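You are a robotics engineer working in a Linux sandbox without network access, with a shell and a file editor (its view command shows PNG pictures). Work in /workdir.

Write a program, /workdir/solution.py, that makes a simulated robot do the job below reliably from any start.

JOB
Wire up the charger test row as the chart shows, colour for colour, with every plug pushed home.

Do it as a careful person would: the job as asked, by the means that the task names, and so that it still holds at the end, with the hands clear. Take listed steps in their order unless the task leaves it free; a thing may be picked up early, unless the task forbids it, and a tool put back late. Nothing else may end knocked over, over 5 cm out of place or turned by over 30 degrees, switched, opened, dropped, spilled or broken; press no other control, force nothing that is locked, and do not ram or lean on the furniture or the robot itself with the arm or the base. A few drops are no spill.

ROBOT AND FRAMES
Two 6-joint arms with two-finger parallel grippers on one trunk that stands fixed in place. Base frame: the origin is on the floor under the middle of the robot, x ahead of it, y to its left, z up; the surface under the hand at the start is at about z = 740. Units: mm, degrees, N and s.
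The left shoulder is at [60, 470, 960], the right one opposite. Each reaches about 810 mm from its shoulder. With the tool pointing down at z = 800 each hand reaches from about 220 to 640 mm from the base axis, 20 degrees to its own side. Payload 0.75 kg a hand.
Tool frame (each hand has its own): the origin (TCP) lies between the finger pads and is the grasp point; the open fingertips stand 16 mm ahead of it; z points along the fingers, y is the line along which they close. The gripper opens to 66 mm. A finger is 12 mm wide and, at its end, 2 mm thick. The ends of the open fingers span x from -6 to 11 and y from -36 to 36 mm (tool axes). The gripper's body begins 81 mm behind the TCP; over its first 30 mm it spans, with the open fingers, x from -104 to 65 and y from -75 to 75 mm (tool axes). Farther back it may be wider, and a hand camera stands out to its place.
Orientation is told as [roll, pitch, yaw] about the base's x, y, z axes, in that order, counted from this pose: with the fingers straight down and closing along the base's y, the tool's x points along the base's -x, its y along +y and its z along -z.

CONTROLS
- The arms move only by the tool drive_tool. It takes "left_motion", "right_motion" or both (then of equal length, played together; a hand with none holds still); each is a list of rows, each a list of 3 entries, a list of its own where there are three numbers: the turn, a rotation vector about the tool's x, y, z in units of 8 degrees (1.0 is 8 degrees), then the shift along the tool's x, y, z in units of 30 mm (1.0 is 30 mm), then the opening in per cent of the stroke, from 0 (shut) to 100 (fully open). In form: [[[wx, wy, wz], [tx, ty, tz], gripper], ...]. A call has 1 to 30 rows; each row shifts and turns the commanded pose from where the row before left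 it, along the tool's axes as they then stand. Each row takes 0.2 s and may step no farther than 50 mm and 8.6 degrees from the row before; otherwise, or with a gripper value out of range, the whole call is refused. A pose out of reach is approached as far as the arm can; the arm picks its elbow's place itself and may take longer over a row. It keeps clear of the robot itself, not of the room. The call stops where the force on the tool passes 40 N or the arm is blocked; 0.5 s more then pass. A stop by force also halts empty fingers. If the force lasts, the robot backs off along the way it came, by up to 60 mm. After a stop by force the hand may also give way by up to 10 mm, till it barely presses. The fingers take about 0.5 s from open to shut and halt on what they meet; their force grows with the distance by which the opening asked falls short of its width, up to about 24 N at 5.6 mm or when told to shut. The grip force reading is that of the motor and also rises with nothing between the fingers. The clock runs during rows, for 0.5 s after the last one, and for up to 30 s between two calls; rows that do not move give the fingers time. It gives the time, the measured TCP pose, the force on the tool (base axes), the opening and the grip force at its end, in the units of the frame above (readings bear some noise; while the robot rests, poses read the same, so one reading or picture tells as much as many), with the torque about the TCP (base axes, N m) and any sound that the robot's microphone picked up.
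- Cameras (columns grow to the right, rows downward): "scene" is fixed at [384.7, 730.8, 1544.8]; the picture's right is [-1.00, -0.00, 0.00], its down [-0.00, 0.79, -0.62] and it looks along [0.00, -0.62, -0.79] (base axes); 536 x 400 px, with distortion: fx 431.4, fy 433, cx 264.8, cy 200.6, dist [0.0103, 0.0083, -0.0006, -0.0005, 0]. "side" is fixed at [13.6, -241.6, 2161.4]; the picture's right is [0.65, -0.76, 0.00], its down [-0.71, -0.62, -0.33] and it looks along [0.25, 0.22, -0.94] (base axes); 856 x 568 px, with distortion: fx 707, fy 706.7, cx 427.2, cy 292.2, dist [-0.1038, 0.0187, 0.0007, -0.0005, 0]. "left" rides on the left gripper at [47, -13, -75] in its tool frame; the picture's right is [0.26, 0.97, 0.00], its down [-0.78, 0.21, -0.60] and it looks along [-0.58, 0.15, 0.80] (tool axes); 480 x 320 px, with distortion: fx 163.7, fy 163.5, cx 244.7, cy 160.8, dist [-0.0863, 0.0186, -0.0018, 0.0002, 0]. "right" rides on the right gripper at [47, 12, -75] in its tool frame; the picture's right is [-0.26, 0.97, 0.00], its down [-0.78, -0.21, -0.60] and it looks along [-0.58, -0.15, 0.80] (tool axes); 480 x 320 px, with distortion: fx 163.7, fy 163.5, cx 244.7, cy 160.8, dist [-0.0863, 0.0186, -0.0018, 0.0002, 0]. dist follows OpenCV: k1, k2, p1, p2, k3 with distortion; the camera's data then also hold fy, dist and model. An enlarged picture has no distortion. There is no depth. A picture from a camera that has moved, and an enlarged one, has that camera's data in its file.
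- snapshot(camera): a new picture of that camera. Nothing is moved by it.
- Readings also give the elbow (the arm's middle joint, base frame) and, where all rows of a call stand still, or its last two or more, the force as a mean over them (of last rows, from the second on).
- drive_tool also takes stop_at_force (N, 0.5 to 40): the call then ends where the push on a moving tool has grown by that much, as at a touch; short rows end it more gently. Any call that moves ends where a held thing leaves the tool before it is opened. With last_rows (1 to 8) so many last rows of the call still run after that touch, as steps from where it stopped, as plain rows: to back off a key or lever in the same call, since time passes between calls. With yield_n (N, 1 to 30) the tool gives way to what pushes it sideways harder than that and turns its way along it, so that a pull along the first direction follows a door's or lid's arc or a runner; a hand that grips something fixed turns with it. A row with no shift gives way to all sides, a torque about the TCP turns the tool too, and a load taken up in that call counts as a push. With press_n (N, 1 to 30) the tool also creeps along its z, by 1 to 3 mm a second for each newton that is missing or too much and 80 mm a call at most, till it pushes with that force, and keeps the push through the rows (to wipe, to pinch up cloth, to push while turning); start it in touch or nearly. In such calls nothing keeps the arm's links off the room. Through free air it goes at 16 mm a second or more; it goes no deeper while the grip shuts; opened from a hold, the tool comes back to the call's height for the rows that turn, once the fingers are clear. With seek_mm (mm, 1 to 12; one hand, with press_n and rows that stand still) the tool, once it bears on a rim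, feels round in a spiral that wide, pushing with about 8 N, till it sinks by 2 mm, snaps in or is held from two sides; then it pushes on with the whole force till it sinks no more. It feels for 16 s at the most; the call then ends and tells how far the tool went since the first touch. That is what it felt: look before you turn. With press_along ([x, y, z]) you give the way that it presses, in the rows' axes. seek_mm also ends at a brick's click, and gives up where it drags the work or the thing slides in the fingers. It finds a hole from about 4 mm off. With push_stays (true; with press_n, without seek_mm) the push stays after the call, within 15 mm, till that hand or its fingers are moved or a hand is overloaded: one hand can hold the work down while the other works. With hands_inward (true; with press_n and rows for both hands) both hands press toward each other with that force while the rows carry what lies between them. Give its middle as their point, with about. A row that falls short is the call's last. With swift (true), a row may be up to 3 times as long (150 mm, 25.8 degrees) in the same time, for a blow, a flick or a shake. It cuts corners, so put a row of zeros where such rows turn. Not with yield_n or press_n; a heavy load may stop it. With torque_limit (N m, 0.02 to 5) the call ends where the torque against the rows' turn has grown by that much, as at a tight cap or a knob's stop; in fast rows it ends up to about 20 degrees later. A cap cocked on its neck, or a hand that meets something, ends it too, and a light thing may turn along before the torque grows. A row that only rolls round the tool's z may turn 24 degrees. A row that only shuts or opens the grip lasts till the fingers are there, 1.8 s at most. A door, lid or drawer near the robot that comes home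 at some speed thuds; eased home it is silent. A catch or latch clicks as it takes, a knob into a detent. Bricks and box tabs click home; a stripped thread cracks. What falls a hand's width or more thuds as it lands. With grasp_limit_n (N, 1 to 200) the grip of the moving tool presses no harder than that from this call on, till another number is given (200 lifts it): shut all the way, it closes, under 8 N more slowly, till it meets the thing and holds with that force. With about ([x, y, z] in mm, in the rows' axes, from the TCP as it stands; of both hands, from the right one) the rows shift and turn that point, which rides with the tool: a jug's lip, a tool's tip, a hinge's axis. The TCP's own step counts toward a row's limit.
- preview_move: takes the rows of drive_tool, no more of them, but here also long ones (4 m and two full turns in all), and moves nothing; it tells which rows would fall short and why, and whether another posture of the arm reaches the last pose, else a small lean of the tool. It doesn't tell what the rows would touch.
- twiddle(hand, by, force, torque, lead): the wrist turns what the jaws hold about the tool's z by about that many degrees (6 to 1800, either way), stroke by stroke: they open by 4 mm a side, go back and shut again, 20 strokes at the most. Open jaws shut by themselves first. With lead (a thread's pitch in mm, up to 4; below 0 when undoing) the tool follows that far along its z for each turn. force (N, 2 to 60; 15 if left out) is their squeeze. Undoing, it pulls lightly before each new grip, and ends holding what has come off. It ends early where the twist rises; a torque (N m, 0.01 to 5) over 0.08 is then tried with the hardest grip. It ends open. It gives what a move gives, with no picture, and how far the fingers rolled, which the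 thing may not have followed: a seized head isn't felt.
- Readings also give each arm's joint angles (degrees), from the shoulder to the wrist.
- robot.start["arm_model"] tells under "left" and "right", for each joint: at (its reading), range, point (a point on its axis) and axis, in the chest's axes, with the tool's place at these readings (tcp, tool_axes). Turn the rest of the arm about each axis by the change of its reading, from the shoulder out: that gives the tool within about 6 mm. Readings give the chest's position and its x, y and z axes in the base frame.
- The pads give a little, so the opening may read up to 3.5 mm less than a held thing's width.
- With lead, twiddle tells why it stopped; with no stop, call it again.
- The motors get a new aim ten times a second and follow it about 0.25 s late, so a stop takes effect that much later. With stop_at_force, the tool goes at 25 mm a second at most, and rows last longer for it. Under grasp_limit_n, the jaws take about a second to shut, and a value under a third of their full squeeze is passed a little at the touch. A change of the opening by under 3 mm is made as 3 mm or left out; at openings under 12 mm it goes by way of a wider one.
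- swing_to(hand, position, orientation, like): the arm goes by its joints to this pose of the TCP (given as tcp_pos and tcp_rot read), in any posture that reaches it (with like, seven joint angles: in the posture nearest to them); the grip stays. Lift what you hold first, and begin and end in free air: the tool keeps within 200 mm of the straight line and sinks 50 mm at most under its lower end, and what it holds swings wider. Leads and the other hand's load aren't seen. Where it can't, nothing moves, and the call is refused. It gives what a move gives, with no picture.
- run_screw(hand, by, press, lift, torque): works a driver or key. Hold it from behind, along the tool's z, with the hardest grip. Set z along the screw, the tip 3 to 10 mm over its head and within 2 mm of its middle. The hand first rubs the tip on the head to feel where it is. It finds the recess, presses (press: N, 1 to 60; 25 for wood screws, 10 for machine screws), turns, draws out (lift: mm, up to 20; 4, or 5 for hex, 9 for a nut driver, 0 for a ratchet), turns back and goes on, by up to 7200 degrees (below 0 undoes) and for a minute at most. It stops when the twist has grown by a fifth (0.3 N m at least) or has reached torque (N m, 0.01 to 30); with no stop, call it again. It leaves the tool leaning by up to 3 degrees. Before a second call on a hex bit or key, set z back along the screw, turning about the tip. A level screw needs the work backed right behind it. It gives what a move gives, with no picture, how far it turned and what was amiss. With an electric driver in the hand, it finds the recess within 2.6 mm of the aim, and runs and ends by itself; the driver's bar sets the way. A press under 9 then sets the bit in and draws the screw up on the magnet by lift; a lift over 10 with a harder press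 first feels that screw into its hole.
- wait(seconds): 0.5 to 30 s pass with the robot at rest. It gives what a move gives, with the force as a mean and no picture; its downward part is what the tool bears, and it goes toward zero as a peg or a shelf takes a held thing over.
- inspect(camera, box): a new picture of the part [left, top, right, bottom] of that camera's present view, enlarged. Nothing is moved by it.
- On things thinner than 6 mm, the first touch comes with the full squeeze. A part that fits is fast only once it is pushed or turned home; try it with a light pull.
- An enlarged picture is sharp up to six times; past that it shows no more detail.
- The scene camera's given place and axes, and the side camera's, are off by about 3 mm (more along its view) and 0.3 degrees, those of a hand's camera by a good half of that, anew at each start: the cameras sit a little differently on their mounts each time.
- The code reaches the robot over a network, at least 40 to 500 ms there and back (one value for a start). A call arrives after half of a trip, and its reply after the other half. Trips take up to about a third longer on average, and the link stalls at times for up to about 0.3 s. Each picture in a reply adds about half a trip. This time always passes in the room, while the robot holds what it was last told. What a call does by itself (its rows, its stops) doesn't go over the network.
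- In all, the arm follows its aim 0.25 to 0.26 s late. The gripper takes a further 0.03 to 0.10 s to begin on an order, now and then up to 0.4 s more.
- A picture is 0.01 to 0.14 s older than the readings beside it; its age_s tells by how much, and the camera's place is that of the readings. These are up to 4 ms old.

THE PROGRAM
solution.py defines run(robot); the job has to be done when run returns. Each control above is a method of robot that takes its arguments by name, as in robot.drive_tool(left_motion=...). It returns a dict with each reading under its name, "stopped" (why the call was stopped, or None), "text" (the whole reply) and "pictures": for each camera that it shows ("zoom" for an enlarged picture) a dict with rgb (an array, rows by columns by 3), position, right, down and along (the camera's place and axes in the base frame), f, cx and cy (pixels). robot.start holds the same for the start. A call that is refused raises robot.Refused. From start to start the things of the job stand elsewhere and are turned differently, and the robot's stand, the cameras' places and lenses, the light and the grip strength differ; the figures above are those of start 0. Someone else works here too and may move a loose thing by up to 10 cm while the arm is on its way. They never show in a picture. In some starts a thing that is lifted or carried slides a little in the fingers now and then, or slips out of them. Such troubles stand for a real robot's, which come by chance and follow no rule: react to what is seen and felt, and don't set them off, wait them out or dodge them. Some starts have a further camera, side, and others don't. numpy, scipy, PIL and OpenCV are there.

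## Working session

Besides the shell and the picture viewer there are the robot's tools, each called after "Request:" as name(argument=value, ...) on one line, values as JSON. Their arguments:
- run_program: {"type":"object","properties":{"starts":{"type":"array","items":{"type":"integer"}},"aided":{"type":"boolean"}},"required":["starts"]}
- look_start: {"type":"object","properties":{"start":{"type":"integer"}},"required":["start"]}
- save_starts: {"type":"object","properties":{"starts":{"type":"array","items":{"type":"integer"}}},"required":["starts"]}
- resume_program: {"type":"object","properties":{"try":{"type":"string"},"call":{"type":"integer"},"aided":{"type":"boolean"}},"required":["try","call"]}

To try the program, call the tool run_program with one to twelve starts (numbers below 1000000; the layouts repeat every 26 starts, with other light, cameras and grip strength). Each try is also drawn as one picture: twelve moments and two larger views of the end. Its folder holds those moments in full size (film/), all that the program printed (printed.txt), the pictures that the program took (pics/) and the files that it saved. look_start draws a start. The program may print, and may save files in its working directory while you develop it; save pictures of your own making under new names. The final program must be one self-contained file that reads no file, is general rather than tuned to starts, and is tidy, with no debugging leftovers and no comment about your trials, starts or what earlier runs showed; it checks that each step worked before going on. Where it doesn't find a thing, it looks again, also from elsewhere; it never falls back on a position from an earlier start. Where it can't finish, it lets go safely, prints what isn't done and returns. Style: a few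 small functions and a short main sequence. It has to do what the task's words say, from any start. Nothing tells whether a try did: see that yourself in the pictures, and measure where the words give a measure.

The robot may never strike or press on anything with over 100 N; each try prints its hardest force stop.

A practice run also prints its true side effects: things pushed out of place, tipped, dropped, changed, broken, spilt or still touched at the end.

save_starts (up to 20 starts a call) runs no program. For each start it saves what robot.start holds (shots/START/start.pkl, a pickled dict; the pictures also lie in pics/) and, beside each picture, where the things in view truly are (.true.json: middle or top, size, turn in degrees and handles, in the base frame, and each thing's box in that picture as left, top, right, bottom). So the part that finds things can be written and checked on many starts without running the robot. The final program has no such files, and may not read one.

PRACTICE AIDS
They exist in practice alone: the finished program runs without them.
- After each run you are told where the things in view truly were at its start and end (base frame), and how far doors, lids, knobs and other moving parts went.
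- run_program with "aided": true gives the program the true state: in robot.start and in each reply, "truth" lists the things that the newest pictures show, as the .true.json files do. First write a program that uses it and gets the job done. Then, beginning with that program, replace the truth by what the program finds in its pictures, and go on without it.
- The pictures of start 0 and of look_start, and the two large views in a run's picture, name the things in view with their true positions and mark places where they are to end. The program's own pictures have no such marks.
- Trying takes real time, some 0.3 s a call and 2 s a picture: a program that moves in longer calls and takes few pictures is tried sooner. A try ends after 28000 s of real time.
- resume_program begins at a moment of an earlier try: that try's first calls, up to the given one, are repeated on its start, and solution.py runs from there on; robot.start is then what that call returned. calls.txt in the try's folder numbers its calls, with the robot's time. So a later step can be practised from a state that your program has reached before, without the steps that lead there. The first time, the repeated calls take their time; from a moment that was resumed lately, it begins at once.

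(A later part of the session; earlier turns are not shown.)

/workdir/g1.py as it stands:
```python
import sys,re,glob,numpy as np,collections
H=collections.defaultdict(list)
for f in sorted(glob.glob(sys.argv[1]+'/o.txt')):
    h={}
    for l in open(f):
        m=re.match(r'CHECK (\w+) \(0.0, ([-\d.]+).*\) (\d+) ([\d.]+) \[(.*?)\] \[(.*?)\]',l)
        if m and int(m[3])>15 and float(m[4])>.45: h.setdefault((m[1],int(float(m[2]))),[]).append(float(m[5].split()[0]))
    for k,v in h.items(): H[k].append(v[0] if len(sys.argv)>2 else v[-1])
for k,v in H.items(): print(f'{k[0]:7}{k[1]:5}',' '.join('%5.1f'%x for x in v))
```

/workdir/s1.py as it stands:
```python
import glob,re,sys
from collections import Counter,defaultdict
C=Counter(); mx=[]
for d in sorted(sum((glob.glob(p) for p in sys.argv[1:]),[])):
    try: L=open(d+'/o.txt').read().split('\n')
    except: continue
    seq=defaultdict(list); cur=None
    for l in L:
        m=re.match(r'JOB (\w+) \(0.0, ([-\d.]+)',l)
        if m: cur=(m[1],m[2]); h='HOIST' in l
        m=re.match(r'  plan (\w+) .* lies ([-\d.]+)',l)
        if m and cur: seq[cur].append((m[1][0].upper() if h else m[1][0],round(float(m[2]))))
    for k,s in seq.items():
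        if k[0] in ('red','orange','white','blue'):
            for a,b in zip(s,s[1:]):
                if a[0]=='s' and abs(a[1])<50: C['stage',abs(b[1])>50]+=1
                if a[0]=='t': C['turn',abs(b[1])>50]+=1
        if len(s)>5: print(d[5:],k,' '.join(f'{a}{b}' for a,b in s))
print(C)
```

Request:
run_program(starts=[95,100,101,102,103,104,105,106,107,108,109,110])

```text
start 95: the program ran to its end; ended at 2419 s after 1586 calls; force stops 8, the hardest at 40 N; side effects: none; picture: runs/040_start95/film.png
truly, at the start (base frame, mm): red lead middle [471.0, 199.0, 744.0]; red plug middle [446.0, 360.0, 747.0], turned 6.0 degrees; red plug middle [519.0, 45.0, 746.0], turned -153.0 degrees; yellow lead middle [356.0, -262.0, 743.0]; yellow plug middle [371.0, -94.0, 746.0], turned -6.0 degrees; yellow plug middle [343.0, -429.0, 746.0], turned 175.0 degrees; green lead middle [375.0, -47.0, 742.0]; green plug middle [363.0, 268.0, 746.0], turned 1.0 degrees; green plug middle [381.0, -362.0, 746.0], turned -178.0 degrees; black lead middle [457.0, -52.0, 743.0]; black plug middle [517.0, 138.0, 746.0], turned -17.0 degrees; black plug middle [397.0, -241.0, 746.0], turned 163.0 degrees; blue lead middle [293.0, -118.0, 742.0]; blue plug middle [310.0, 197.0, 746.0], turned -3.0 degrees; blue plug middle [276.0, -433.0, 746.0], turned 177.0 degrees; white lead middle [443.0, 254.0, 743.0]
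truly, at the end (base frame, mm): red lead middle [463.0, 218.0, 761.0]; red plug middle [539.0, 144.0, 774.0], turned -96.0 degrees; red plug middle [552.0, 269.0, 771.0], turned -96.0 degrees; yellow lead middle [443.0, 32.0, 757.0]; yellow plug middle [519.0, -47.0, 769.0], turned -96.0 degrees; yellow plug middle [535.0, 104.0, 774.0], turned -94.0 degrees; green lead middle [384.0, -143.0, 751.0]; green plug middle [530.0, 65.0, 773.0], turned -95.0 degrees; green plug middle [486.0, -364.0, 770.0], turned -96.0 degrees; black lead middle [422.0, -66.0, 756.0]; black plug middle [506.0, -174.0, 774.0], turned -96.0 degrees; black plug middle [527.0, 25.0, 774.0], turned -96.0 degrees; blue lead middle [404.0, 10.0, 760.0]; blue plug middle [546.0, 215.0, 808.0], turned -96.0 degrees; blue plug middle [501.0, -213.0, 774.0], turned -97.0 degrees; white lead middle [427.0, -169.0, 769.0]

start 100: the program ran to its end; ended at 3288 s after 2098 calls; force stops 31, the hardest at 40 N; side effects: none; picture: runs/040_start100/film.png
truly, at the start (base frame, mm): red lead middle [542.0, 280.0, 743.0]; red plug middle [546.0, 443.0, 746.0], turned -2.0 degrees; red plug middle [537.0, 117.0, 746.0], turned 178.0 degrees; yellow lead middle [416.0, -151.0, 745.0]; yellow plug middle [423.0, 16.0, 747.0], turned 3.0 degrees; yellow plug middle [407.0, -319.0, 746.0], turned 178.0 degrees; green lead middle [452.0, 107.0, 746.0]; green plug middle [499.0, 418.0, 746.0], turned -10.0 degrees; green plug middle [408.0, -202.0, 747.0], turned 165.0 degrees; black lead middle [451.0, 39.0, 744.0]; black plug middle [508.0, 227.0, 746.0], turned -23.0 degrees; black plug middle [402.0, -153.0, 748.0], turned 164.0 degrees; blue lead middle [431.0, 187.0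, 743.0]; blue plug middle [410.0, 501.0, 746.0], turned 4.0 degrees; blue plug middle [460.0, -124.0, 746.0], turned 179.0 degrees; white lead middle [437.0, 266.0, 744.0]
truly, at the end (base frame, mm): red lead middle [511.0, 351.0, 767.0]; red plug middle [589.0, 294.0, 774.0], turned -95.0 degrees; red plug middle [602.0, 418.0, 770.0], turned -94.0 degrees; yellow lead middle [494.0, 169.0, 764.0]; yellow plug middle [585.0, 255.0, 774.0], turned -96.0 degrees; yellow plug middle [569.0, 103.0, 770.0], turned -97.0 degrees; green lead middle [443.0, 8.0, 751.0]; green plug middle [536.0, -214.0, 770.0], turned -96.0 degrees; green plug middle [580.0, 215.0, 775.0], turned -95.0 degrees; black lead middle [475.0, 94.0, 758.0]; black plug middle [577.0, 175.0, 774.0], turned -95.0 degrees; black plug middle [556.0, -22.0, 774.0], turned -100.0 degrees; blue lead middle [475.0, 143.0, 769.0]; blue plug middle [551.0, -63.0, 774.0], turned -97.0 degrees; blue plug middle [596.0, 365.0, 808.0], turned -94.0 degrees; white lead middle [475.0, -16.0, 772.0]

start 101: the program ran to its end; ended at 4513 s after 2350 calls; force stops 7, the hardest at 40 N; side effects: none; picture: runs/040_start101/film.png
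truly, at the start (base frame, mm): red lead middle [511.0, 122.0, 743.0]; red plug middle [535.0, 284.0, 746.0], turned -8.0 degrees; red plug middle [487.0, -39.0, 746.0], turned 172.0 degrees; yellow lead middle [433.0, -348.0, 743.0]; yellow plug middle [488.0, -189.0, 746.0], turned -19.0 degrees; yellow plug middle [378.0, -507.0, 746.0], turned 161.0 degrees; green lead middle [360.0, -108.0, 742.0]; green plug middle [416.0, 201.0, 746.0], turned -9.0 degrees; green plug middle [309.0, -419.0, 746.0], turned 170.0 degrees; black lead middle [366.0, 50.0, 744.0]; black plug middle [358.0, 248.0, 746.0], turned 4.0 degrees; black plug middle [362.0, -149.0, 746.0], turned 176.0 degrees; blue lead middle [288.0, 72.0, 742.0]; blue plug middle [305.0, 387.0, 746.0], turned -3.0 degrees; blue plug middle [271.0, -243.0, 746.0], turned 177.0 degrees; white lead middle [398.0, 208.0, 743.0]
truly, at the end (base frame, mm): red lead middle [462.0, 218.0, 760.0]; red plug middle [552.0, 269.0, 770.0], turned -96.0 degrees; red plug middle [539.0, 145.0, 774.0], turned -97.0 degrees; yellow lead middle [445.0, 39.0, 756.0]; yellow plug middle [519.0, -47.0, 770.0], turned -96.0 degrees; yellow plug middle [535.0, 105.0, 774.0], turned -96.0 degrees; green lead middle [386.0, -143.0, 752.0]; green plug middle [486.0, -363.0, 770.0], turned -97.0 degrees; green plug middle [531.0, 65.0, 774.0], turned -95.0 degrees; black lead middle [422.0, -59.0, 756.0]; black plug middle [506.0, -174.0, 774.0], turned -96.0 degrees; black plug middle [527.0, 25.0, 774.0], turned -96.0 degrees; blue lead middle [403.0, 13.0, 762.0]; blue plug middle [546.0, 215.0, 808.0], turned -95.0 degrees; blue plug middle [501.0, -213.0, 774.0], turned -98.0 degrees; white lead middle [425.0, -165.0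, 770.0]

start 102: the program ran to its end; ended at 2755 s after 1592 calls; force stops 22, the hardest at 40 N; side effects: none; picture: runs/040_start102/film.png
truly, at the start (base frame, mm): red lead middle [484.0, 160.0, 743.0]; red plug middle [513.0, 320.0, 746.0], turned -8.0 degrees; yellow lead middle [342.0, -262.0, 743.0]; yellow plug middle [345.0, -94.0, 746.0], turned -1.0 degrees; yellow plug middle [339.0, -430.0, 746.0], turned 179.0 degrees; green lead middle [303.0, -147.0, 743.0]; green plug middle [316.0, 167.0, 747.0], turned 0.0 degrees; green plug middle [289.0, -462.0, 746.0], turned 178.0 degrees; black lead middle [453.0, -82.0, 743.0]; black plug middle [503.0, 110.0, 746.0], turned -13.0 degrees; black plug middle [405.0, -275.0, 746.0], turned 166.0 degrees; blue lead middle [315.0, 72.0, 743.0]; blue plug middle [377.0, 380.0, 746.0], turned -11.0 degrees; blue plug middle [258.0, -234.0, 746.0], turned 178.0 degrees; white lead middle [430.0, 254.0, 743.0]; white plug middle [469.0, 417.0, 746.0], turned -14.0 degrees
truly, at the end (base frame, mm): red lead middle [461.0, 212.0, 760.0]; red plug middle [552.0, 269.0, 770.0], turned -96.0 degrees; red plug middle [539.0, 144.0, 774.0], turned -96.0 degrees; yellow lead middle [443.0, 40.0, 760.0]; yellow plug middle [519.0, -46.0, 770.0], turned -100.0 degrees; yellow plug middle [535.0, 105.0, 774.0], turned -96.0 degrees; green lead middle [385.0, -136.0, 756.0]; green plug middle [530.0, 65.0, 774.0], turned -95.0 degrees; green plug middle [486.0, -363.0, 770.0], turned -96.0 degrees; black lead middle [423.0, -67.0, 755.0]; black plug middle [505.0, -173.0, 773.0], turned -97.0 degrees; black plug middle [527.0, 25.0, 774.0], turned -96.0 degrees; blue lead middle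 [404.0, 15.0, 762.0]; blue plug middle [547.0, 215.0, 808.0], turned -96.0 degrees; blue plug middle [501.0, -214.0, 774.0], turned -97.0 degrees; white lead middle [441.0, -207.0, 777.0]

start 103: the program ran to its end; ended at 3128 s after 1794 calls; force stops 8, the hardest at 40 N; side effects: none; picture: runs/040_start103/film.png
truly, at the start (base frame, mm): red lead middle [471.0, 219.0, 744.0]; red plug middle [486.0, 381.0, 746.0], turned 0.0 degrees; red plug middle [430.0, 62.0, 746.0], turned 160.0 degrees; yellow lead middle [365.0, -228.0, 743.0]; yellow plug middle [367.0, -60.0, 746.0], turned -1.0 degrees; yellow plug middle [363.0, -396.0, 746.0], turned 179.0 degrees; green lead middle [332.0, 6.0, 742.0]; green plug middle [352.0, 321.0, 746.0], turned -3.0 degrees; green plug middle [313.0, -309.0, 746.0], turned 177.0 degrees; black lead middle [501.0, 6.0, 743.0]; black plug middle [523.0, 203.0, 746.0], turned -7.0 degrees; black plug middle [473.0, -190.0, 746.0], turned 172.0 degrees; blue lead middle [267.0, 38.0, 742.0]; blue plug middle [304.0, 351.0, 746.0], turned -7.0 degrees; blue plug middle [229.0, -275.0, 746.0], turned 173.0 degrees; white lead middle [460.0, 130.0, 743.0]
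truly, at the end (base frame, mm): red lead middle [463.0, 270.0, 757.0]; red plug middle [552.0, 319.0, 770.0], turned -96.0 degrees; red plug middle [539.0, 195.0, 773.0], turned -97.0 degrees; yellow lead middle [443.0, 90.0, 761.0]; yellow plug middle [519.0, 3.0, 770.0], turned -98.0 degrees; yellow plug middle [535.0, 155.0, 774.0], turned -96.0 degrees; green lead middle [384.0, -86.0, 752.0]; green plug middle [531.0, 115.0, 773.0], turned -95.0 degrees; green plug middle [486.0, -313.0, 770.0], turned -97.0 degrees; black lead middle [423.0, -13.0, 759.0]; black plug middle [506.0, -124.0, 774.0], turned -96.0 degrees; black plug middle [526.0, 75.0, 774.0], turned -95.0 degrees; blue lead middle [405.0, 69.0, 761.0]; blue plug middle [546.0, 265.0, 808.0], turned -95.0 degrees; blue plug middle [501.0, -163.0, 774.0], turned -97.0 degrees; white lead middle [444.0, -138.0, 796.0]

start 104: the program ran to its end; ended at 1685 s after 1162 calls; force stops 4, the hardest at 40 N; side effects: none; picture: runs/040_start104/film.png
truly, at the start (base frame, mm): red lead middle [474.0, 213.0, 743.0]; red plug middle [488.0, 375.0, 746.0], turned -5.0 degrees; red plug middle [459.0, 51.0, 746.0], turned 175.0 degrees; yellow lead middle [306.0, -99.0, 743.0]; yellow plug middle [274.0, 66.0, 746.0], turned 13.0 degrees; yellow plug middle [325.0, -266.0, 746.0], turned -176.0 degrees; green lead middle [345.0, -122.0, 742.0]; green plug middle [332.0, 194.0, 746.0], turned 2.0 degrees; green plug middle [358.0, -437.0, 746.0], turned -178.0 degrees; black lead middle [440.0, -62.0, 743.0]; black plug middle [418.0, 134.0, 746.0], turned 5.0 degrees; black plug middle [493.0, -252.0, 746.0], turned -157.0 degrees; blue lead middle [303.0, 129.0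, 742.0]; blue plug middle [340.0, 442.0, 746.0], turned -7.0 degrees; blue plug middle [267.0, -185.0, 746.0], turned 173.0 degrees; white lead middle [355.0, 158.0, 744.0]
truly, at the end (base frame, mm): red lead middle [462.0, 269.0, 759.0]; red plug middle [539.0, 195.0, 774.0], turned -96.0 degrees; red plug middle [552.0, 319.0, 770.0], turned -96.0 degrees; yellow lead middle [444.0, 89.0, 755.0]; yellow plug middle [519.0, 4.0, 770.0], turned -99.0 degrees; yellow plug middle [535.0, 155.0, 773.0], turned -96.0 degrees; green lead middle [385.0, -90.0, 752.0]; green plug middle [531.0, 115.0, 774.0], turned -95.0 degrees; green plug middle [486.0, -313.0, 770.0], turned -97.0 degrees; black lead middle [423.0, -13.0, 754.0]; black plug middle [506.0, -123.0, 774.0], turned -96.0 degrees; black plug middle [526.0, 75.0, 773.0], turned -95.0 degrees; blue lead middle [403.0, 64.0, 762.0]; blue plug middle [546.0, 265.0, 808.0], turned -95.0 degrees; blue plug middle [501.0, -163.0, 774.0], turned -97.0 degrees; white lead middle [426.0, -114.0, 771.0]

start 105: the program ran to its end; ended at 3437 s after 1880 calls; force stops 9, the hardest at 40 N; side effects: none; picture: runs/040_start105/film.png
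truly, at the start (base frame, mm): red lead middle [395.0, 173.0, 743.0]; red plug middle [397.0, 336.0, 746.0], turned 3.0 degrees; red plug middle [384.0, 9.0, 746.0], turned 176.0 degrees; yellow lead middle [303.0, -255.0, 743.0]; yellow plug middle [324.0, -88.0, 746.0], turned -13.0 degrees; yellow plug middle [288.0, -423.0, 746.0], turned 174.0 degrees; green lead middle [268.0, -107.0, 742.0]; green plug middle [281.0, 208.0, 746.0], turned -2.0 degrees; green plug middle [256.0, -423.0, 746.0], turned 178.0 degrees; black lead middle [355.0, 34.0, 743.0]; black plug middle [361.0, 231.0, 747.0], turned 6.0 degrees; black plug middle [344.0, -164.0, 746.0], turned 179.0 degrees; blue lead middle [320.0, 33.0, 742.0]; blue plug middle [318.0, 349.0, 746.0], turned 0.0 degrees; blue plug middle [323.0, -282.0, 746.0], turned -180.0 degrees; white lead middle [387.0, 244.0, 743.0]
truly, at the end (base frame, mm): red lead middle [413.0, 269.0, 757.0]; red plug middle [502.0, 319.0, 770.0], turned -96.0 degrees; red plug middle [489.0, 195.0, 774.0], turned -95.0 degrees; yellow lead middle [394.0, 86.0, 758.0]; yellow plug middle [469.0, 3.0, 770.0], turned -97.0 degrees; yellow plug middle [485.0, 155.0, 774.0], turned -96.0 degrees; green lead middle [336.0, -85.0, 754.0]; green plug middle [479.0, 115.0, 775.0], turned -96.0 degrees; green plug middle [436.0, -313.0, 770.0], turned -97.0 degrees; black lead middle [373.0, -14.0, 755.0]; black plug middle [456.0, -123.0, 774.0], turned -96.0 degrees; black plug middle [477.0, 75.0, 774.0], turned -96.0 degrees; blue lead middle [365.0, 69.0, 764.0]; blue plug middle [451.0, -163.0, 774.0], turned -97.0 degrees; blue plug middle [496.0, 265.0, 808.0], turned -96.0 degrees; white lead middle [397.0, -143.0, 767.0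]

start 106: the program ran to its end; ended at 2846 s after 1937 calls; force stops 10, the hardest at 40 N; side effects: none; picture: runs/040_start106/film.png
truly, at the start (base frame, mm): red lead middle [425.0, 189.0, 743.0]; red plug middle [472.0, 345.0, 746.0], turned -16.0 degrees; red plug middle [386.0, 31.0, 746.0], turned 169.0 degrees; yellow lead middle [260.0, -217.0, 743.0]; yellow plug middle [330.0, -64.0, 746.0], turned -25.0 degrees; yellow plug middle [190.0, -369.0, 746.0], turned 155.0 degrees; green lead middle [371.0, -4.0, 742.0]; green plug middle [419.0, 308.0, 746.0], turned -8.0 degrees; green plug middle [334.0, -318.0, 746.0], turned 172.0 degrees; black lead middle [347.0, -25.0, 743.0]; black plug middle [360.0, 173.0, 746.0], turned -4.0 degrees; black plug middle [334.0, -224.0, 746.0], turned 176.0 degrees; blue lead middle [247.0, 103.0, 742.0]; blue plug middle [282.0, 417.0, 746.0], turned -7.0 degrees; blue plug middle [212.0, -210.0, 746.0], turned 174.0 degrees; white lead middle [315.0, 165.0, 743.0]
truly, at the end (base frame, mm): red lead middle [412.0, 269.0, 760.0]; red plug middle [502.0, 319.0, 770.0], turned -96.0 degrees; red plug middle [489.0, 195.0, 775.0], turned -96.0 degrees; yellow lead middle [395.0, 88.0, 757.0]; yellow plug middle [485.0, 154.0, 774.0], turned -95.0 degrees; yellow plug middle [469.0, 3.0, 770.0], turned -97.0 degrees; green lead middle [335.0, -94.0, 751.0]; green plug middle [436.0, -313.0, 770.0], turned -97.0 degrees; green plug middle [481.0, 115.0, 774.0], turned -95.0 degrees; black lead middle [371.0, -16.0, 759.0]; black plug middle [456.0, -123.0, 774.0], turned -97.0 degrees; black plug middle [477.0, 75.0, 774.0], turned -95.0 degrees; blue lead middle [354.0, 65.0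, 762.0]; blue plug middle [496.0, 265.0, 808.0], turned -96.0 degrees; blue plug middle [451.0, -164.0, 774.0], turned -96.0 degrees; white lead middle [378.0, -116.0, 764.0]

start 107: the program ran to its end; ended at 2471 s after 1598 calls; force stops 10, the hardest at 40 N; side effects: none; picture: runs/040_start107/film.png
truly, at the start (base frame, mm): red lead middle [480.0, 178.0, 743.0]; red plug middle [457.0, 340.0, 746.0], turned 8.0 degrees; red plug middle [501.0, 17.0, 746.0], turned -172.0 degrees; yellow lead middle [353.0, -262.0, 743.0]; yellow plug middle [364.0, -94.0, 746.0], turned -4.0 degrees; yellow plug middle [343.0, -430.0, 746.0], turned 176.0 degrees; green lead middle [336.0, -100.0, 743.0]; green plug middle [367.0, 212.0, 746.0], turned -5.0 degrees; green plug middle [303.0, -412.0, 746.0], turned 175.0 degrees; black lead middle [432.0, -46.0, 743.0]; black plug middle [414.0, 151.0, 746.0], turned 6.0 degrees; black plug middle [452.0, -243.0, 746.0], turned -172.0 degrees; blue lead middle [340.0, 11.0, 745.0]; blue plug middle [354.0, 325.0, 746.0], turned -3.0 degrees; blue plug middle [319.0, -302.0, 750.0], turned 174.0 degrees; white lead middle [391.0, 166.0, 743.0]
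truly, at the end (base frame, mm): red lead middle [462.0, 219.0, 762.0]; red plug middle [539.0, 145.0, 775.0], turned -95.0 degrees; red plug middle [552.0, 269.0, 771.0], turned -96.0 degrees; yellow lead middle [444.0, 38.0, 756.0]; yellow plug middle [535.0, 105.0, 774.0], turned -96.0 degrees; yellow plug middle [519.0, -47.0, 770.0], turned -96.0 degrees; green lead middle [408.0, -114.0, 755.0]; green plug middle [531.0, 66.0, 774.0], turned -98.0 degrees; green plug middle [486.0, -363.0, 770.0], turned -97.0 degrees; black lead middle [422.0, -67.0, 756.0]; black plug middle [506.0, -173.0, 774.0], turned -96.0 degrees; black plug middle [527.0, 25.0, 774.0], turned -95.0 degrees; blue lead middle [407.0, 8.0, 761.0]; blue plug middle [546.0, 216.0, 809.0], turned -96.0 degrees; blue plug middle [501.0, -213.0, 774.0], turned -96.0 degrees; white lead middle [429.0, -160.0, 771.0]

start 108: the program ran to its end; ended at 2107 s after 1356 calls; force stops 18, the hardest at 40 N; side effects: none; picture: runs/040_start108/film.png
truly, at the start (base frame, mm): red lead middle [483.0, 133.0, 743.0]; red plug middle [499.0, 295.0, 746.0], turned -7.0 degrees; red plug middle [483.0, -29.0, 746.0], turned -176.0 degrees; yellow lead middle [336.0, -267.0, 744.0]; yellow plug middle [319.0, -100.0, 746.0], turned 6.0 degrees; yellow plug middle [345.0, -435.0, 746.0], turned 179.0 degrees; green lead middle [387.0, 6.0, 742.0]; green plug middle [462.0, 313.0, 746.0], turned -13.0 degrees; green plug middle [312.0, -298.0, 746.0], turned 178.0 degrees; black lead middle [405.0, -23.0, 744.0]; black plug middle [284.0, 129.0, 746.0], turned 48.0 degrees; black plug middle [470.0, -207.0, 746.0], turned -174.0 degrees; blue lead middle [292.0,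 -54.0, 742.0]; blue plug middle [354.0, 255.0, 746.0], turned -11.0 degrees; blue plug middle [230.0, -363.0, 746.0], turned 169.0 degrees; white lead middle [473.0, 262.0, 744.0]
truly, at the end (base frame, mm): red lead middle [462.0, 219.0, 762.0]; red plug middle [539.0, 145.0, 774.0], turned -96.0 degrees; red plug middle [552.0, 269.0, 771.0], turned -96.0 degrees; yellow lead middle [443.0, 38.0, 759.0]; yellow plug middle [535.0, 105.0, 774.0], turned -96.0 degrees; yellow plug middle [519.0, -47.0, 770.0], turned -97.0 degrees; green lead middle [384.0, -141.0, 752.0]; green plug middle [486.0, -363.0, 770.0], turned -96.0 degrees; green plug middle [531.0, 65.0, 774.0], turned -95.0 degrees; black lead middle [422.0, -66.0, 756.0]; black plug middle [506.0, -173.0, 774.0], turned -97.0 degrees; black plug middle [526.0, 25.0, 774.0], turned -93.0 degrees; blue lead middle [404.0, 15.0, 761.0]; blue plug middle [546.0, 215.0, 807.0], turned -95.0 degrees; blue plug middle [501.0, -213.0, 774.0], turned -97.0 degrees; white lead middle [426.0, -166.0, 771.0]

start 109: the program ran to its end; ended at 2404 s after 1423 calls; force stops 7, the hardest at 40 N; side effects: none; picture: runs/040_start109/film.png
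truly, at the start (base frame, mm): red lead middle [517.0, 317.0, 743.0]; red plug middle [527.0, 479.0, 746.0], turned -4.0 degrees; red plug middle [507.0, 154.0, 746.0], turned 176.0 degrees; yellow lead middle [388.0, -183.0, 743.0]; yellow plug middle [375.0, -15.0, 746.0], turned 4.0 degrees; yellow plug middle [401.0, -350.0, 746.0], turned -176.0 degrees; green lead middle [345.0, 39.0, 742.0]; green plug middle [435.0, 342.0, 746.0], turned -19.0 degrees; green plug middle [268.0, -267.0, 746.0], turned 166.0 degrees; black lead middle [402.0, 35.0, 743.0]; black plug middle [409.0, 234.0, 746.0], turned -4.0 degrees; black plug middle [398.0, -163.0, 746.0], turned 179.0 degrees; blue lead middle [267.0, 99.0, 742.0]; blue plug middle [310.0, 411.0, 746.0], turned -8.0 degrees; blue plug middle [224.0, -214.0, 746.0], turned 172.0 degrees; white lead middle [405.0, 328.0, 743.0]
truly, at the end (base frame, mm): red lead middle [462.0, 366.0, 760.0]; red plug middle [539.0, 295.0, 774.0], turned -97.0 degrees; red plug middle [552.0, 419.0, 770.0], turned -96.0 degrees; yellow lead middle [444.0, 187.0, 759.0]; yellow plug middle [519.0, 102.0, 770.0], turned -94.0 degrees; yellow plug middle [535.0, 255.0, 774.0], turned -96.0 degrees; green lead middle [384.0, 10.0, 751.0]; green plug middle [486.0, -213.0, 770.0], turned -98.0 degrees; green plug middle [531.0, 215.0, 774.0], turned -95.0 degrees; black lead middle [423.0, 85.0, 757.0]; black plug middle [506.0, -24.0, 774.0], turned -96.0 degrees; black plug middle [527.0, 175.0, 774.0], turned -95.0 degrees; blue lead middle [403.0, 163.0, 761.0]; blue plug middle [546.0, 365.0, 807.0], turned -94.0 degrees; blue plug middle [501.0, -64.0, 774.0], turned -96.0 degrees; white lead middle [426.0, -15.0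, 771.0]

start 110: the program ran to its end; ended at 2638 s after 1584 calls; force stops 7, the hardest at 40 N; side effects: none; picture: runs/040_start110/film.png
truly, at the start (base frame, mm): red lead middle [477.0, 195.0, 743.0]; red plug middle [525.0, 349.0, 746.0], turned -10.0 degrees; red plug middle [386.0, 64.0, 746.0], turned 133.0 degrees; yellow lead middle [391.0, -219.0, 744.0]; yellow plug middle [458.0, -65.0, 749.0], turned -26.0 degrees; yellow plug middle [338.0, -378.0, 746.0], turned 165.0 degrees; green lead middle [287.0, -46.0, 742.0]; green plug middle [319.0, 268.0, 746.0], turned -6.0 degrees; green plug middle [256.0, -360.0, 746.0], turned 174.0 degrees; black lead middle [447.0, -79.0, 743.0]; black plug middle [447.0, 118.0, 750.0], turned 5.0 degrees; black plug middle [429.0, -277.0, 746.0], turned 172.0 degrees; blue lead middle [230.0, -144.0, 742.0]; blue plug middle [263.0, 170.0, 746.0], turned -6.0 degrees; blue plug middle [197.0, -458.0, 746.0], turned 174.0 degrees; white lead middle [406.0, 113.0, 743.0]
truly, at the end (base frame, mm): red lead middle [416.0, 168.0, 754.0]; red plug middle [502.0, 219.0, 770.0], turned -96.0 degrees; red plug middle [488.0, 95.0, 773.0], turned -97.0 degrees; yellow lead middle [403.0, 5.0, 758.0]; yellow plug middle [468.0, -97.0, 770.0], turned -97.0 degrees; yellow plug middle [485.0, 54.0, 774.0], turned -95.0 degrees; green lead middle [334.0, -186.0, 752.0]; green plug middle [481.0, 14.0, 774.0], turned -94.0 degrees; green plug middle [436.0, -413.0, 770.0], turned -97.0 degrees; black lead middle [372.0, -114.0, 756.0]; black plug middle [456.0, -223.0, 774.0], turned -97.0 degrees; black plug middle [477.0, -25.0, 774.0], turned -95.0 degrees; blue lead middle [353.0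, -36.0, 762.0]; blue plug middle [496.0, 165.0, 808.0], turned -95.0 degrees; blue plug middle [451.0, -263.0, 774.0], turned -97.0 degrees; white lead middle [375.0, -215.0, 771.0]
```

```bash
cd /workdir; grep -H "^END" runs/040*/o.txt | cut -c1-120; python3 s1.py 'runs/040*'; grep -h -A22 "ONWARD" runs/040*/o.txt | grep -E "ONWARD|settle|  held|HOME|SETBACK|lay down|FAILED|insert cost" | cut -c1-120 | head -90; python3 g1.py 'runs/040*' | tail -14
```

```text
runs/040_start100/o.txt:END 14 {} real 2250.0410828590393
runs/040_start101/o.txt:END 14 {} real 2535.1171395778656
runs/040_start102/o.txt:END 14 {} real 1778.7901811599731
runs/040_start103/o.txt:END 14 {} real 1939.6935229301453
runs/040_start104/o.txt:END 14 {} real 1337.7466735839844
runs/040_start105/o.txt:END 14 {} real 2157.2579715251923
runs/040_start106/o.txt:END 14 {} real 1901.4926717281342
runs/040_start107/o.txt:END 14 {} real 1704.7533950805664
runs/040_start108/o.txt:END 14 {} real 1455.2167749404907
runs/040_start109/o.txt:END 14 {} real 1592.5099186897278
runs/040_start110/o.txt:END 14 {} real 1781.1337883472443
runs/040_start95/o.txt:END 14 {} real 1668.457060098648
040_start100 ('blue', '-139.5') S1 t89 t83 s-46 s-30 i-30
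040_start101 ('white', '-27.0') S0 I0 I0 I0 S1 i0
040_start103 ('white', '-27.0') S-1 i1 i-22 i1 i0 I0
040_start106 ('blue', '-139.5') t-82 t-83 N-5 s-2 s2 s-2 i0
040_start110 ('yellow', '179.5') I-3 I1 I0 I1 i1 s-1 i-1
Counter({('stage', False): 20, ('turn', True): 4, ('turn', False): 3})
  ONWARD stage 35 [-120. -120.    6.] [ 0.  0. -0.]
  lay down [-100.  -120.     7.5] [0. 0. 0.] twist 1.637402081492013
  ONWARD stage 35 [-220. -140.    6.] [  0.   0. -30.]
  lay down [-220. -140.   13.] [ -0.   0. -30.] twist 27.352906729405035
  ONWARD stage 20 [-220.  -80.    6.] [ 0.  0. -0.]
  lay down [-220.   -80.     7.5] [0. 0. 0.] twist 0.37101435170718844
  ONWARD insert 39 [-100. -200.    6.] [ 0.  0. 60.]
  settle [-100. -200.    6.] [ 0.  0. 60.] twist 0.8762222684626693 step [ -0.5    0.35   3.12  -0.94 -17.9    0.35]
  held orange [-1.3  0.1 16.3] [-177.5  -38.2 -179.6] 6 0.35 merit 0.2 open 16.9 moved [ 1.26 -0.25  4.22  2.69 -1.37 -0
  insert cost 0.1428402100434055 roll 0
  held orange [ 1.1  0.2 19.3] [ 178.6  -39.6 -179.6] 2 0.08 merit -5.1 open 16.9 moved [ 1.31  0.17  0.28 -1.3   0.   -
  ONWARD insert 20 [-100.  -20.    6.] [ 0.  0. 60.]
  settle [-100.  -20.    6.] [ 0.  0. 60.] twist -0.8543148960247606 step [ 9.19  0.61 -1.09  0.85  1.99  0.27]
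  held white [-11.5   0.5  17.3] [-173.   -23.4  179.9] 17 0.68 merit 6.8 open 16.9 moved [ 1.92 -0.06 -0.13  6.7   3.61
  insert cost 0.23106430409341527 roll 0
  held white [-12.1   0.7  17.1] [180.  -23.9 179.8] 17 0.74 merit 8.3 open 16.9 moved [ 0.51  0.25  0.51 -7.    0.49  0
  ONWARD insert 30 [-100. -160.    6.] [ 0.  0. -0.]
  settle [-100. -160.    6.] [ 0.  0. -0.] twist 0.1847162453157125 step [  2.17   0.23  -1.95  -0.24 -12.4    0.47]
  held white [-3.3  0.1 17.9] [ 179.6  -28.5 -179.9] 20 0.95 merit 9.1 open 16.8 moved [ 1.46 -0.18 -0.07 -0.72 -1.5  -0
  insert cost 0.01172115193804757 roll 0
  held white [-3.4  0.  18. ] [-180.   -28.4  179.9] 18 0.9 merit 11.0 open 16.8 moved [ 0.1  -0.01  0.01  0.31 -0.02  0
  ONWARD insert 30 [-140. -160.    6.] [ 0.  0. -0.]
  settle [-140. -160.    6.] [ 0.  0. -0.] twist -4.028348876632151 step [ 4.25  0.2  -4.49  3.96 -9.74  0.76]
  held blue [-3.9  0.  18.8] [ 179.6  -30.7 -179.5] 20 1.0 merit 13.2 open 16.8 moved [ 0.32 -0.15 -0.23 -0.46  0.79 -0.
  insert cost 0.003724899932056284 roll 0
  held blue [-3.8  0.1 18.8] [ 179.7  -30.8 -179.6] 20 1.0 merit 13.0 open 16.8 moved [-0.03  0.02  0.01  0.05  0.09  0.
  ONWARD insert 30 [-100.  -20.    6.] [ 0.  0. 30.]
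  settle [-100.  -20.    6.] [ 0.  0. 30.] twist 0.42673064356107204 step [ 0.57  0.25 -4.02 -0.41  2.53  0.46]
  held white [-2.8 -0.1 17.4] [-179.6  -33.4  179.8] 18 0.9 merit 9.3 open 16.8 moved [ 2.38 -0.36 -0.61 -0.31  3.71  0.
  insert cost 0.009470130732435205 roll 0
  held white [-0.5  0.1 18.9] [-179.9  -37.2  180. ] 20 0.91 merit 9.9 open 16.8 moved [-1.05  0.19 -2.45 -0.24  3.82 -0
  ONWARD insert 30 [-120. -180.    6.] [  0.   0. -30.]
  settle [-120. -180.    6.] [  0.   0. -30.] twist 0.7137884909105452 step [ 2.76  0.17 -2.63 -0.76 -9.89  0.49]
  held white [-3.9  0.4 17.1] [-175.3  -29.5 -179.9] 10 0.53 merit 3.6 open 16.8 moved [ 0.98  0.22  1.33  4.64 -0.57  0
  insert cost 0.27165983222735596 roll 0
  held white [-3.6  0.  17.6] [-179.8  -29.2  179.8] 17 0.85 merit 9.9 open 16.8 moved [-0.03 -0.38 -0.54 -4.61 -0.31  0
  ONWARD stage 5 [-120.    0.    6.] [ 0.  0. 30.]
  lay down [-120.     0.     7.5] [ 0.  0. 30.] twist -5.357316838447957
  ONWARD insert 35 [-100. -160.    6.] [ 0.  0. 30.]
  settle [-100. -160.    6.] [ 0.  0. 30.] twist 3.686790209282151 step [  5.38   0.28  -2.1   -3.63 -39.36  -0.97]
  SETBACK the fingers are empty
  SETBACK outer the fingers are empty
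  ONWARD insert 30 [-100. -140.    6.] [ 0.  0. 90.]
  settle [-100. -140.    6.] [ 0.  0. 90.] twist -1.7849313409359695 step [  0.25   0.22   0.57   1.84 -20.57  -0.13]
  SETBACK stopped in row 10 (right hand): the held thing left the tool; the commanded pose is now the measured one
  SETBACK outer stopped in row 10 (right hand): the held thing left the tool; the commanded pose is now the measured one
  held white [-1.3  0.2 17.2] [ 178.2  -25.6 -179. ] 23 0.92 merit 12.7 open 17.0 moved [ 0.27  0.11 -2.18  7.97  6.   -
  ONWARD insert 30 [-100. -140.    6.] [ 0.  0. 90.]
  settle [-100. -140.    6.] [ 0.  0. 90.] twist 1.3923181202691808 step [ 1.54  0.17 -1.82 -1.35 -4.34 -0.93]
  held white [-1.4  0.2 17.3] [179.6 -27.7 180. ] 17 0.71 merit 7.8 open 17.0 moved [ 0.2   0.08  1.69 -0.26 -2.54  0.24
  insert cost 0.015321703973558936 roll 0
  held white [-1.3  0.3 17.5] [179.6 -27.4 179.5] 24 0.96 merit 14.9 open 17.0 moved [-0.04  0.05 -0.15 -0.18 -0.3   0.4
  ONWARD stage 20 [-140. -100.    6.] [  0.   0. -30.]
  lay down [-160.   -60.     7.5] [ -0.   0. -60.] twist 1.1776556691090292
  ONWARD insert 30 [-120. -360.    6.] [  0.   0. -30.]
  settle [-120. -360.    6.] [  0.   0. -30.] twist 0.8831556651094417 step [  2.32  -0.35   1.4   -0.93 -38.16  -0.04]
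  held orange [-3.7 -0.2 14.2] [-180.   -16.1 -179.2] 12 0.48 merit 2.2 open 16.8 moved [ -0.19   0.15   4.01  -0.07 -13
  insert cost 0.007053495610590233 roll 0
  held orange [-3.6 -0.  13.4] [ 179.   -14.7 -179.3] 21 0.95 merit 12.7 open 16.8 moved [-0.33  0.14  0.68 -1.03 -1.35 
  ONWARD insert 30 [-140. -160.    6.] [  0.   0. -60.]
  settle [-140. -160.    6.] [  0.   0. -60.] twist -4.151966187724497 step [ 4.69 -0.08 -3.76  4.1  -9.12  0.64]
  held blue [-4.1 -0.3 19.2] [ 180.   -30.7 -179.9] 17 0.94 merit 10.3 open 16.8 moved [ 0.29 -0.21  0.12 -0.08  0.37  0
  insert cost 0.0016153442467360909 roll 0
  held blue [-4.3 -0.4 19.4] [179.8 -29.9 180. ] 18 0.82 merit 8.8 open 16.8 moved [ 0.25 -0.14 -0.07 -0.23 -0.81  0.12]
  ONWARD insert 30 [-140. -180.    6.] [  0.   0. -60.]
  settle [-140. -180.    6.] [  0.   0. -60.] twist 4.374568478555844 step [  2.24  -0.46  -3.43  -4.28 -25.35  -0.97]
  held blue [-2.5 -0.4 18.7] [ 179.6  -30.9 -179.6] 19 0.9 merit 10.6 open 16.8 moved [ 1.07  0.1  -0.11 -0.79 -0.14 -0.
  insert cost 0.006876400134361423 roll 0
  held blue [-2.4 -0.4 18.5] [ 179.8  -30.6 -179.7] 20 0.95 merit 10.3 open 16.8 moved [-0.19 -0.03  0.09  0.18 -0.29  0
  ONWARD insert 30 [-140. -320.    6.] [  0.   0. -90.]
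  settle [-140. -320.    6.] [  0.   0. -90.] twist 0.792804971715924 step [  3.9    0.64  -1.27  -0.84 -12.07   0.41]
  held orange [-4.7  0.5 17. ] [ 179.5  -27.4 -179.7] 20 1.0 merit 11.8 open 16.8 moved [ 0.51 -0.14  1.21 -0.52 -2.51 -
  insert cost 0.011240865016724418 roll 0
  held orange [-4.7  0.4 17.2] [ 179.5  -27.4 -179.5] 19 1.0 merit 11.9 open 16.8 moved [ 0.03  0.01 -0.14  0.09 -0.08 -
  ONWARD insert 30 [-140. -180.    6.] [  0.   0. -30.]
  settle [-140. -180.    6.] [  0.   0. -30.] twist -4.137360841129151 step [ 2.95  0.33 -3.36  4.1  -8.51  0.36]
  held blue [-3.1 -0.1 17.5] [ 179.7  -31.3 -179.5] 18 0.95 merit 11.4 open 16.8 moved [ 0.3  -0.38  0.69 -0.3   0.96 -0
  insert cost 0.0026346228856927684 roll 0
  held blue [-2.9 -0.  17.6] [ 179.7  -31.2 -179.5] 18 0.9 merit 11.2 open 16.8 moved [-0.11  0.01 -0.17  0.02 -0.08  0.
  ONWARD insert 30 [-100.  300.    6.] [ 0.  0. 30.]
  settle [-100.  300.    6.] [ 0.  0. 30.] twist 5.859952516224595 step [ 0.65 -0.42 -3.69 -5.8  -9.62 -0.73]
  held blue [-1.  -0.2 15.7] [179.7 -32.3 179.1] 19 0.9 merit 12.1 open 17.0 moved [-0.09  0.2  -0.06 -0.27  2.46  0.51]
  insert cost 0.02574773253670202 roll 0
  held blue [-0.7 -0.2 15. ] [-179.5  -33.   178.4] 20 1.0 merit 11.7 open 17.0 moved [-0.61 -0.04  0.47  0.41  0.7   0.
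  ONWARD insert 25 [-100.  -40.    6.] [ 0.  0. 30.]
  settle [-100.  -40.    6.] [ 0.  0. 30.] twist 21.698822991685972 step [  2.29  -0.13  -0.94 -21.5  -22.25  -3.25]
  held white [-4.3 -0.1 15.4] [177.9 -29.1 179.9] 17 0.89 merit 7.8 open 16.8 moved [ 1.27  0.08  1.18 -2.46  4.61 -0.11
  insert cost 0.072504447889825 roll 0
  held white [-4.3  0.  15.4] [178.6 -29.1 180. ] 13 0.76 merit 7.8 open 16.8 moved [-0.06  0.08 -0.01  0.71  0.03 -0.07
  ONWARD insert 30 [-100.  -20.    6.] [0. 0. 0.]
green   -292  -0.2  -0.3  -0.2  -0.5  -0.3  -0.1  -0.4  -0.2  -0.6  -0.4  -0.2  -0.2
orange  -346   0.5   0.3  -0.2   0.3   0.0   0.3  -0.2   0.3   0.1   0.5   0.4   0.2
black    -99  -0.3  -0.7  -0.8   0.1  -0.6  -0.2  -0.2  -0.1   0.0  -0.5  -0.1  -0.0
blue    -139   0.3   0.0   0.2   0.1   0.3   0.0   0.4  -0.1   0.0   0.5   0.2  -0.2
white   -179  -0.3  -0.3  -0.2  -0.5  -0.3  -0.2  -1.9  -0.0   0.1  -0.1  -0.1  -0.5
orange  -219   0.2  -0.0  -0.2   0.2  -0.3  -0.6   0.1  -0.0   0.2   0.6   0.1  -0.1
yellow    27  -0.7   0.0  -0.6  -0.5  -0.1   0.2  -0.6   0.3  -0.1   0.1  -0.7   0.2
white    -27  -0.4  -0.1  -0.3  -0.2  -0.3  -0.5   0.1  -0.5  -0.2  -0.3   0.0  -0.1
red      219  -0.4  -0.0   0.5  -0.3   0.4  -0.3  -0.1   0.2   0.3  -0.2  -0.8   0.1
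yellow   179  -0.1  -0.8  -0.1  -0.3  -0.6  -0.3  -0.1  -0.1  -0.3  -0.3  -0.2  -0.3
green    139  -0.2   0.1   0.1  -0.3   0.7  -0.6  -0.4   0.4  -0.3   0.0   0.1  -0.6
black     99   0.1  -0.1   0.4  -0.5  -0.8   0.1  -0.0  -0.1   0.2  -0.6   0.5  -0.1
red      346  -0.4  -0.4  -0.2   0.4  -0.5  -0.5  -0.1  -0.1  -0.1  -0.3   0.1  -0.2
blue     292  -0.0   0.8   0.8   0.2   0.2   0.6   0.4   0.4   0.4  -0.1   0.6   0.5
```

```bash
cd /workdir && grep -n -E "(CHECK|LOST|HOME|RESEATED|JOB|FORCED).*-179.5|HEARD (pop)" runs/040_start106/o.txt | cut -c1-150 | tail -32; ls runs/040_start106/ | tail -30 | tr '\n' ' '
```

```text
676:JOB white (0.0, -179.5, 33.9) [-197.2  345.8    6. ] [ 0.  0. 90.] ('HOIST', 'left', '[-180.  -246.3    6. ] [  0.   0. -90.]') try 0 t 1096.7 cal
731:JOB white (0.0, -179.5, 33.9) [-180.8 -120.8    6. ] [  0.   0. -60.] None try 1 t 1206.2 call 798
771:HOME white (0.0, -179.5, 33.9)
1466:  HEARD pop right 2353.0
1489:CHECK white (0.0, -179.5, 33.9) 49 0.88 [-0.19 -0.51 -0.68] [ 0.8 -0.  -0.8]
1769:CHECK white (0.0, -179.5, 33.9) 50 0.88 [-1.89 -1.   -1.42] [-0.4 -1.7  0.9]
1772:CHECK white (0.0, -179.5, 33.9) 56 0.9 [-1.37 -1.39 -1.29] [ 0.  -3.3  1.6]
1773:LOST white (0.0, -179.5, 33.9) -1.6
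1797:JOB white (0.0, -179.5, 33.9) [ -14.6 -180.9   32.6] [ 0.  -3.3  1.6] None try 2 t 2783.2 call 1896
1817:CHECK white (0.0, -179.5, 33.9) 57 0.97 [-1.95 -0.93 -1.2 ] [-0.2 -2.3  1.3]
1820:CHECK white (0.0, -179.5, 33.9) 56 0.9 [-1.73 -1.28 -1.29] [ 0.8 -3.   1.7]
1821:LOST white (0.0, -179.5, 33.9) -1.8
1827:JOB white (0.0, -179.5, 33.9) [ -14.8 -180.8   32.6] [ 0.8 -3.   1.7] None try 3 t 2803.3 call 1909
1837:CHECK white (0.0, -179.5, 33.9) 57 0.98 [-1.87 -1.   -1.37] [-0.2 -1.8  1. ]
1840:CHECK white (0.0, -179.5, 33.9) 56 0.9 [-1.76 -1.3  -1.25] [-0.7 -3.3  1.5]
1841:LOST white (0.0, -179.5, 33.9) -1.8
1857:JOB white (0.0, -179.5, 33.9) [ -14.8 -180.8   32.7] [-0.7 -3.3  1.5] None try 4 t 2823.2 call 1922
1877:CHECK white (0.0, -179.5, 33.9) 57 0.98 [-1.88 -0.91 -1.47] [ 0.3 -1.6  1.1]
d430_survey.jpg d431_survey.jpg d432_survey.jpg d433_survey.jpg d434_survey.jpg d435_survey.jpg d436_survey.jpg d437_survey.jpg d438_map.png end_scene.jpg end_side.jpg f020.jpg f021.jpg f048.jpg f049.jpg f107.jpg f108.jpg f180.jpg f181.jpg f230.jpg f231.jpg f292.jpg f293.jpg film film.png o.txt pics printed.txt rec.pkl solution.py 
```

```bash
cd /workdir && sed -n '1690,1880p' runs/040_start106/o.txt | grep -v -E "^    (l|g|p) |look |CHECK (red|orange|yellow|black|green|blue)" | cut -c1-160 | head -90
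```

```text
  lay down [-140.  -180.     7.5] [ -0.   0. -60.] twist 0.033399066801479194
  lowered [0.71 2.29 1.  ] [-1.63 -2.68 -1.9 ]
    [d405]
    [d406]
    [d407]
    [d408]
    [d409]
JOB blue (0.0, -139.5, 33.9) [-140.2 -174.8    6. ] [  0.   0. -60.] None try 6 t 2674.6 call 1822
  sight blue [-140.5 -173.9    4.7] [ -0.3   3.3 -58.4] 53 0.98 merit 29.7 under -2.0
    [d410]
  plan insert right 1.56 (30, 0) lies -0.3 clutter 0 0
  sight blue [-140.1 -174.6    4.7] [ -0.5   1.2 -58.3] 47 0.9 merit 27.8 under -1.5
    [d411]
  lowered [0.23 1.39 1.77] [ 0.61 -0.27  1.4 ]
  held blue [-3.7 -0.1 18.3] [179.8 -28.6 179.1] 13 0.59 merit 5.0 open 16.9 moved [ 3.25  0.91  0.25 -0.03 -1.83  0.6 ]
    [d412]
  insert cost 0.021875472331375552 roll 0
  held blue [-3.7 -0.2 18.2] [-179.5  -27.5  179.1] 17 0.74 merit 8.2 open 16.9 moved [-0.02 -0.08  0.1   0.7  -1.13  0.02]
  socket 14 1.0 [-0.4   0.63 -0.38]
    [d413]
  entered [ 4.63 -1.04 -0.11]
  HEARD snap right 2754.7
HOME blue (0.0, -139.5, 33.9)
    [d414]
    [d415]
CHECK white (0.0, -179.5, 33.9) 50 0.88 [-1.89 -1.   -1.42] [-0.4 -1.7  0.9]
    [d416]
CHECK white (0.0, -179.5, 33.9) 56 0.9 [-1.37 -1.39 -1.29] [ 0.  -3.3  1.6]
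LOST white (0.0, -179.5, 33.9) -1.6
    [d417]
FORCED (0.0, 27.0, 29.9)
    [d418]
FORCED (0.0, 27.0, 29.9)
LOST yellow (0.0, 27.0, 29.9) -0.6
CHECK white (0.0, -27.0, 68.0) 51 0.96 [-0.02  0.11 -0.71] [ 0.9  3.1 -1. ]
    [d419]
    [d420]
JOB yellow (0.0, 27.0, 29.9) [-13.6  27.8  31.4] [-10.2   2.6  -0.3] None try 3 t 2783.2 call 1896
  plan stage left 0.83 (20, -12) lies -10.2 clutter 0 0
JOB white (0.0, -179.5, 33.9) [ -14.6 -180.9   32.6] [ 0.  -3.3  1.6] None try 2 t 2783.2 call 1896
  plan None None inf None lies 0.0 clutter 0 0
    [d421]
    [d422]
    [d423]
CHECK white (0.0, -27.0, 68.0) 52 0.96 [ 0.05  0.13 -0.79] [ 0.5  3.2 -0.9]
    [d424]
CHECK white (0.0, -179.5, 33.9) 57 0.97 [-1.95 -0.93 -1.2 ] [-0.2 -2.3  1.3]
    [d425]
CHECK white (0.0, -179.5, 33.9) 56 0.9 [-1.73 -1.28 -1.29] [ 0.8 -3.   1.7]
LOST white (0.0, -179.5, 33.9) -1.8
    [d426]
JOB white (0.0, -179.5, 33.9) [ -14.8 -180.8   32.6] [ 0.8 -3.   1.7] None try 3 t 2803.3 call 1909
  plan None None inf None lies 0.8 clutter 0 0
    [d427]
    [d428]
CHECK white (0.0, -179.5, 33.9) 57 0.98 [-1.87 -1.   -1.37] [-0.2 -1.8  1. ]
    [d429]
CHECK white (0.0, -179.5, 33.9) 56 0.9 [-1.76 -1.3  -1.25] [-0.7 -3.3  1.5]
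LOST white (0.0, -179.5, 33.9) -1.8
    [d430]
CHECK white (0.0, -27.0, 68.0) 52 0.98 [ 0.12  0.03 -0.85] [ 1.2  3.7 -1.2]
    [d431]
    [d432]
JOB white (0.0, -179.5, 33.9) [ -14.8 -180.8   32.7] [-0.7 -3.3  1.5] None try 4 t 2823.2 call 1922
  plan None None inf None lies -0.7 clutter 0 0
    [d433]
    [d434]
    [d435]
CHECK white (0.0, -27.0, 68.0) 53 0.98 [ 0.11  0.11 -0.61] [ 0.6  3.9 -1.2]
    [d436]
CHECK white (0.0, -179.5, 33.9) 57 0.98 [-1.88 -0.91 -1.47] [ 0.3 -1.6  1.1]
    [d437]
```

```bash
cd /workdir && R=runs/040_start106; ls $R/d41[3-6]* $R/d42[5-6]* $R/d43[6]*; sed -n '1480,1492p' $R/o.txt | cut -c1-100; python3 - <<'E'
import cv2,glob,numpy as np
R='runs/040_start106/'
ims=[cv2.imread(glob.glob(R+p+'*')[0]) for p in ('d413','d415','d416','d425')]
print([i.shape for i in ims])
ims=[cv2.resize(i,(900,600)) for i in ims]
cv2.imwrite('/tmp/m.png',np.vstack([np.hstack(ims[:2]),np.hstack(ims[2:])]))
E
```

```text
runs/040_start106/d413_socket_blue.jpg
runs/040_start106/d414_survey.jpg
runs/040_start106/d415_survey.jpg
runs/040_start106/d416_survey.jpg
runs/040_start106/d425_survey.jpg
runs/040_start106/d426_survey.jpg
runs/040_start106/d436_survey.jpg
CHECK orange (0.0, -346.0, 68.0) 49 0.79 [-0.36 -0.   -1.02] [ 0.  -1.3 -0.4]
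  look [ -22.  -159.5   33.9] right
    [d377]
CHECK black (0.0, -99.5, 33.9) 54 1.0 [-0.27  0.57 -0.54] [4.  1.  0.1]
CHECK blue (0.0, -139.5, 33.9) 0 0.0 [-0. -0.  0.] [0. 0. 0.]
  look [ -14.  -139.5   33.9] right
    [d378]
CHECK blue (0.0, -139.5, 33.9) 0 0.0 [-5.  0.  0.] [0. 0. 0.]
LOST blue (0.0, -139.5, 33.9) False
CHECK white (0.0, -179.5, 33.9) 49 0.88 [-0.19 -0.51 -0.68] [ 0.8 -0.  -0.8]
CHECK orange (0.0, -219.5, 33.9) 54 0.95 [ 0.11 -1.09 -0.99] [-2.4  0.3 -0.8]
  look [-22.     0.    48.95] right
    [d379]
[(320, 480, 3), (320, 480, 3), (320, 480, 3), (320, 480, 3)]
```

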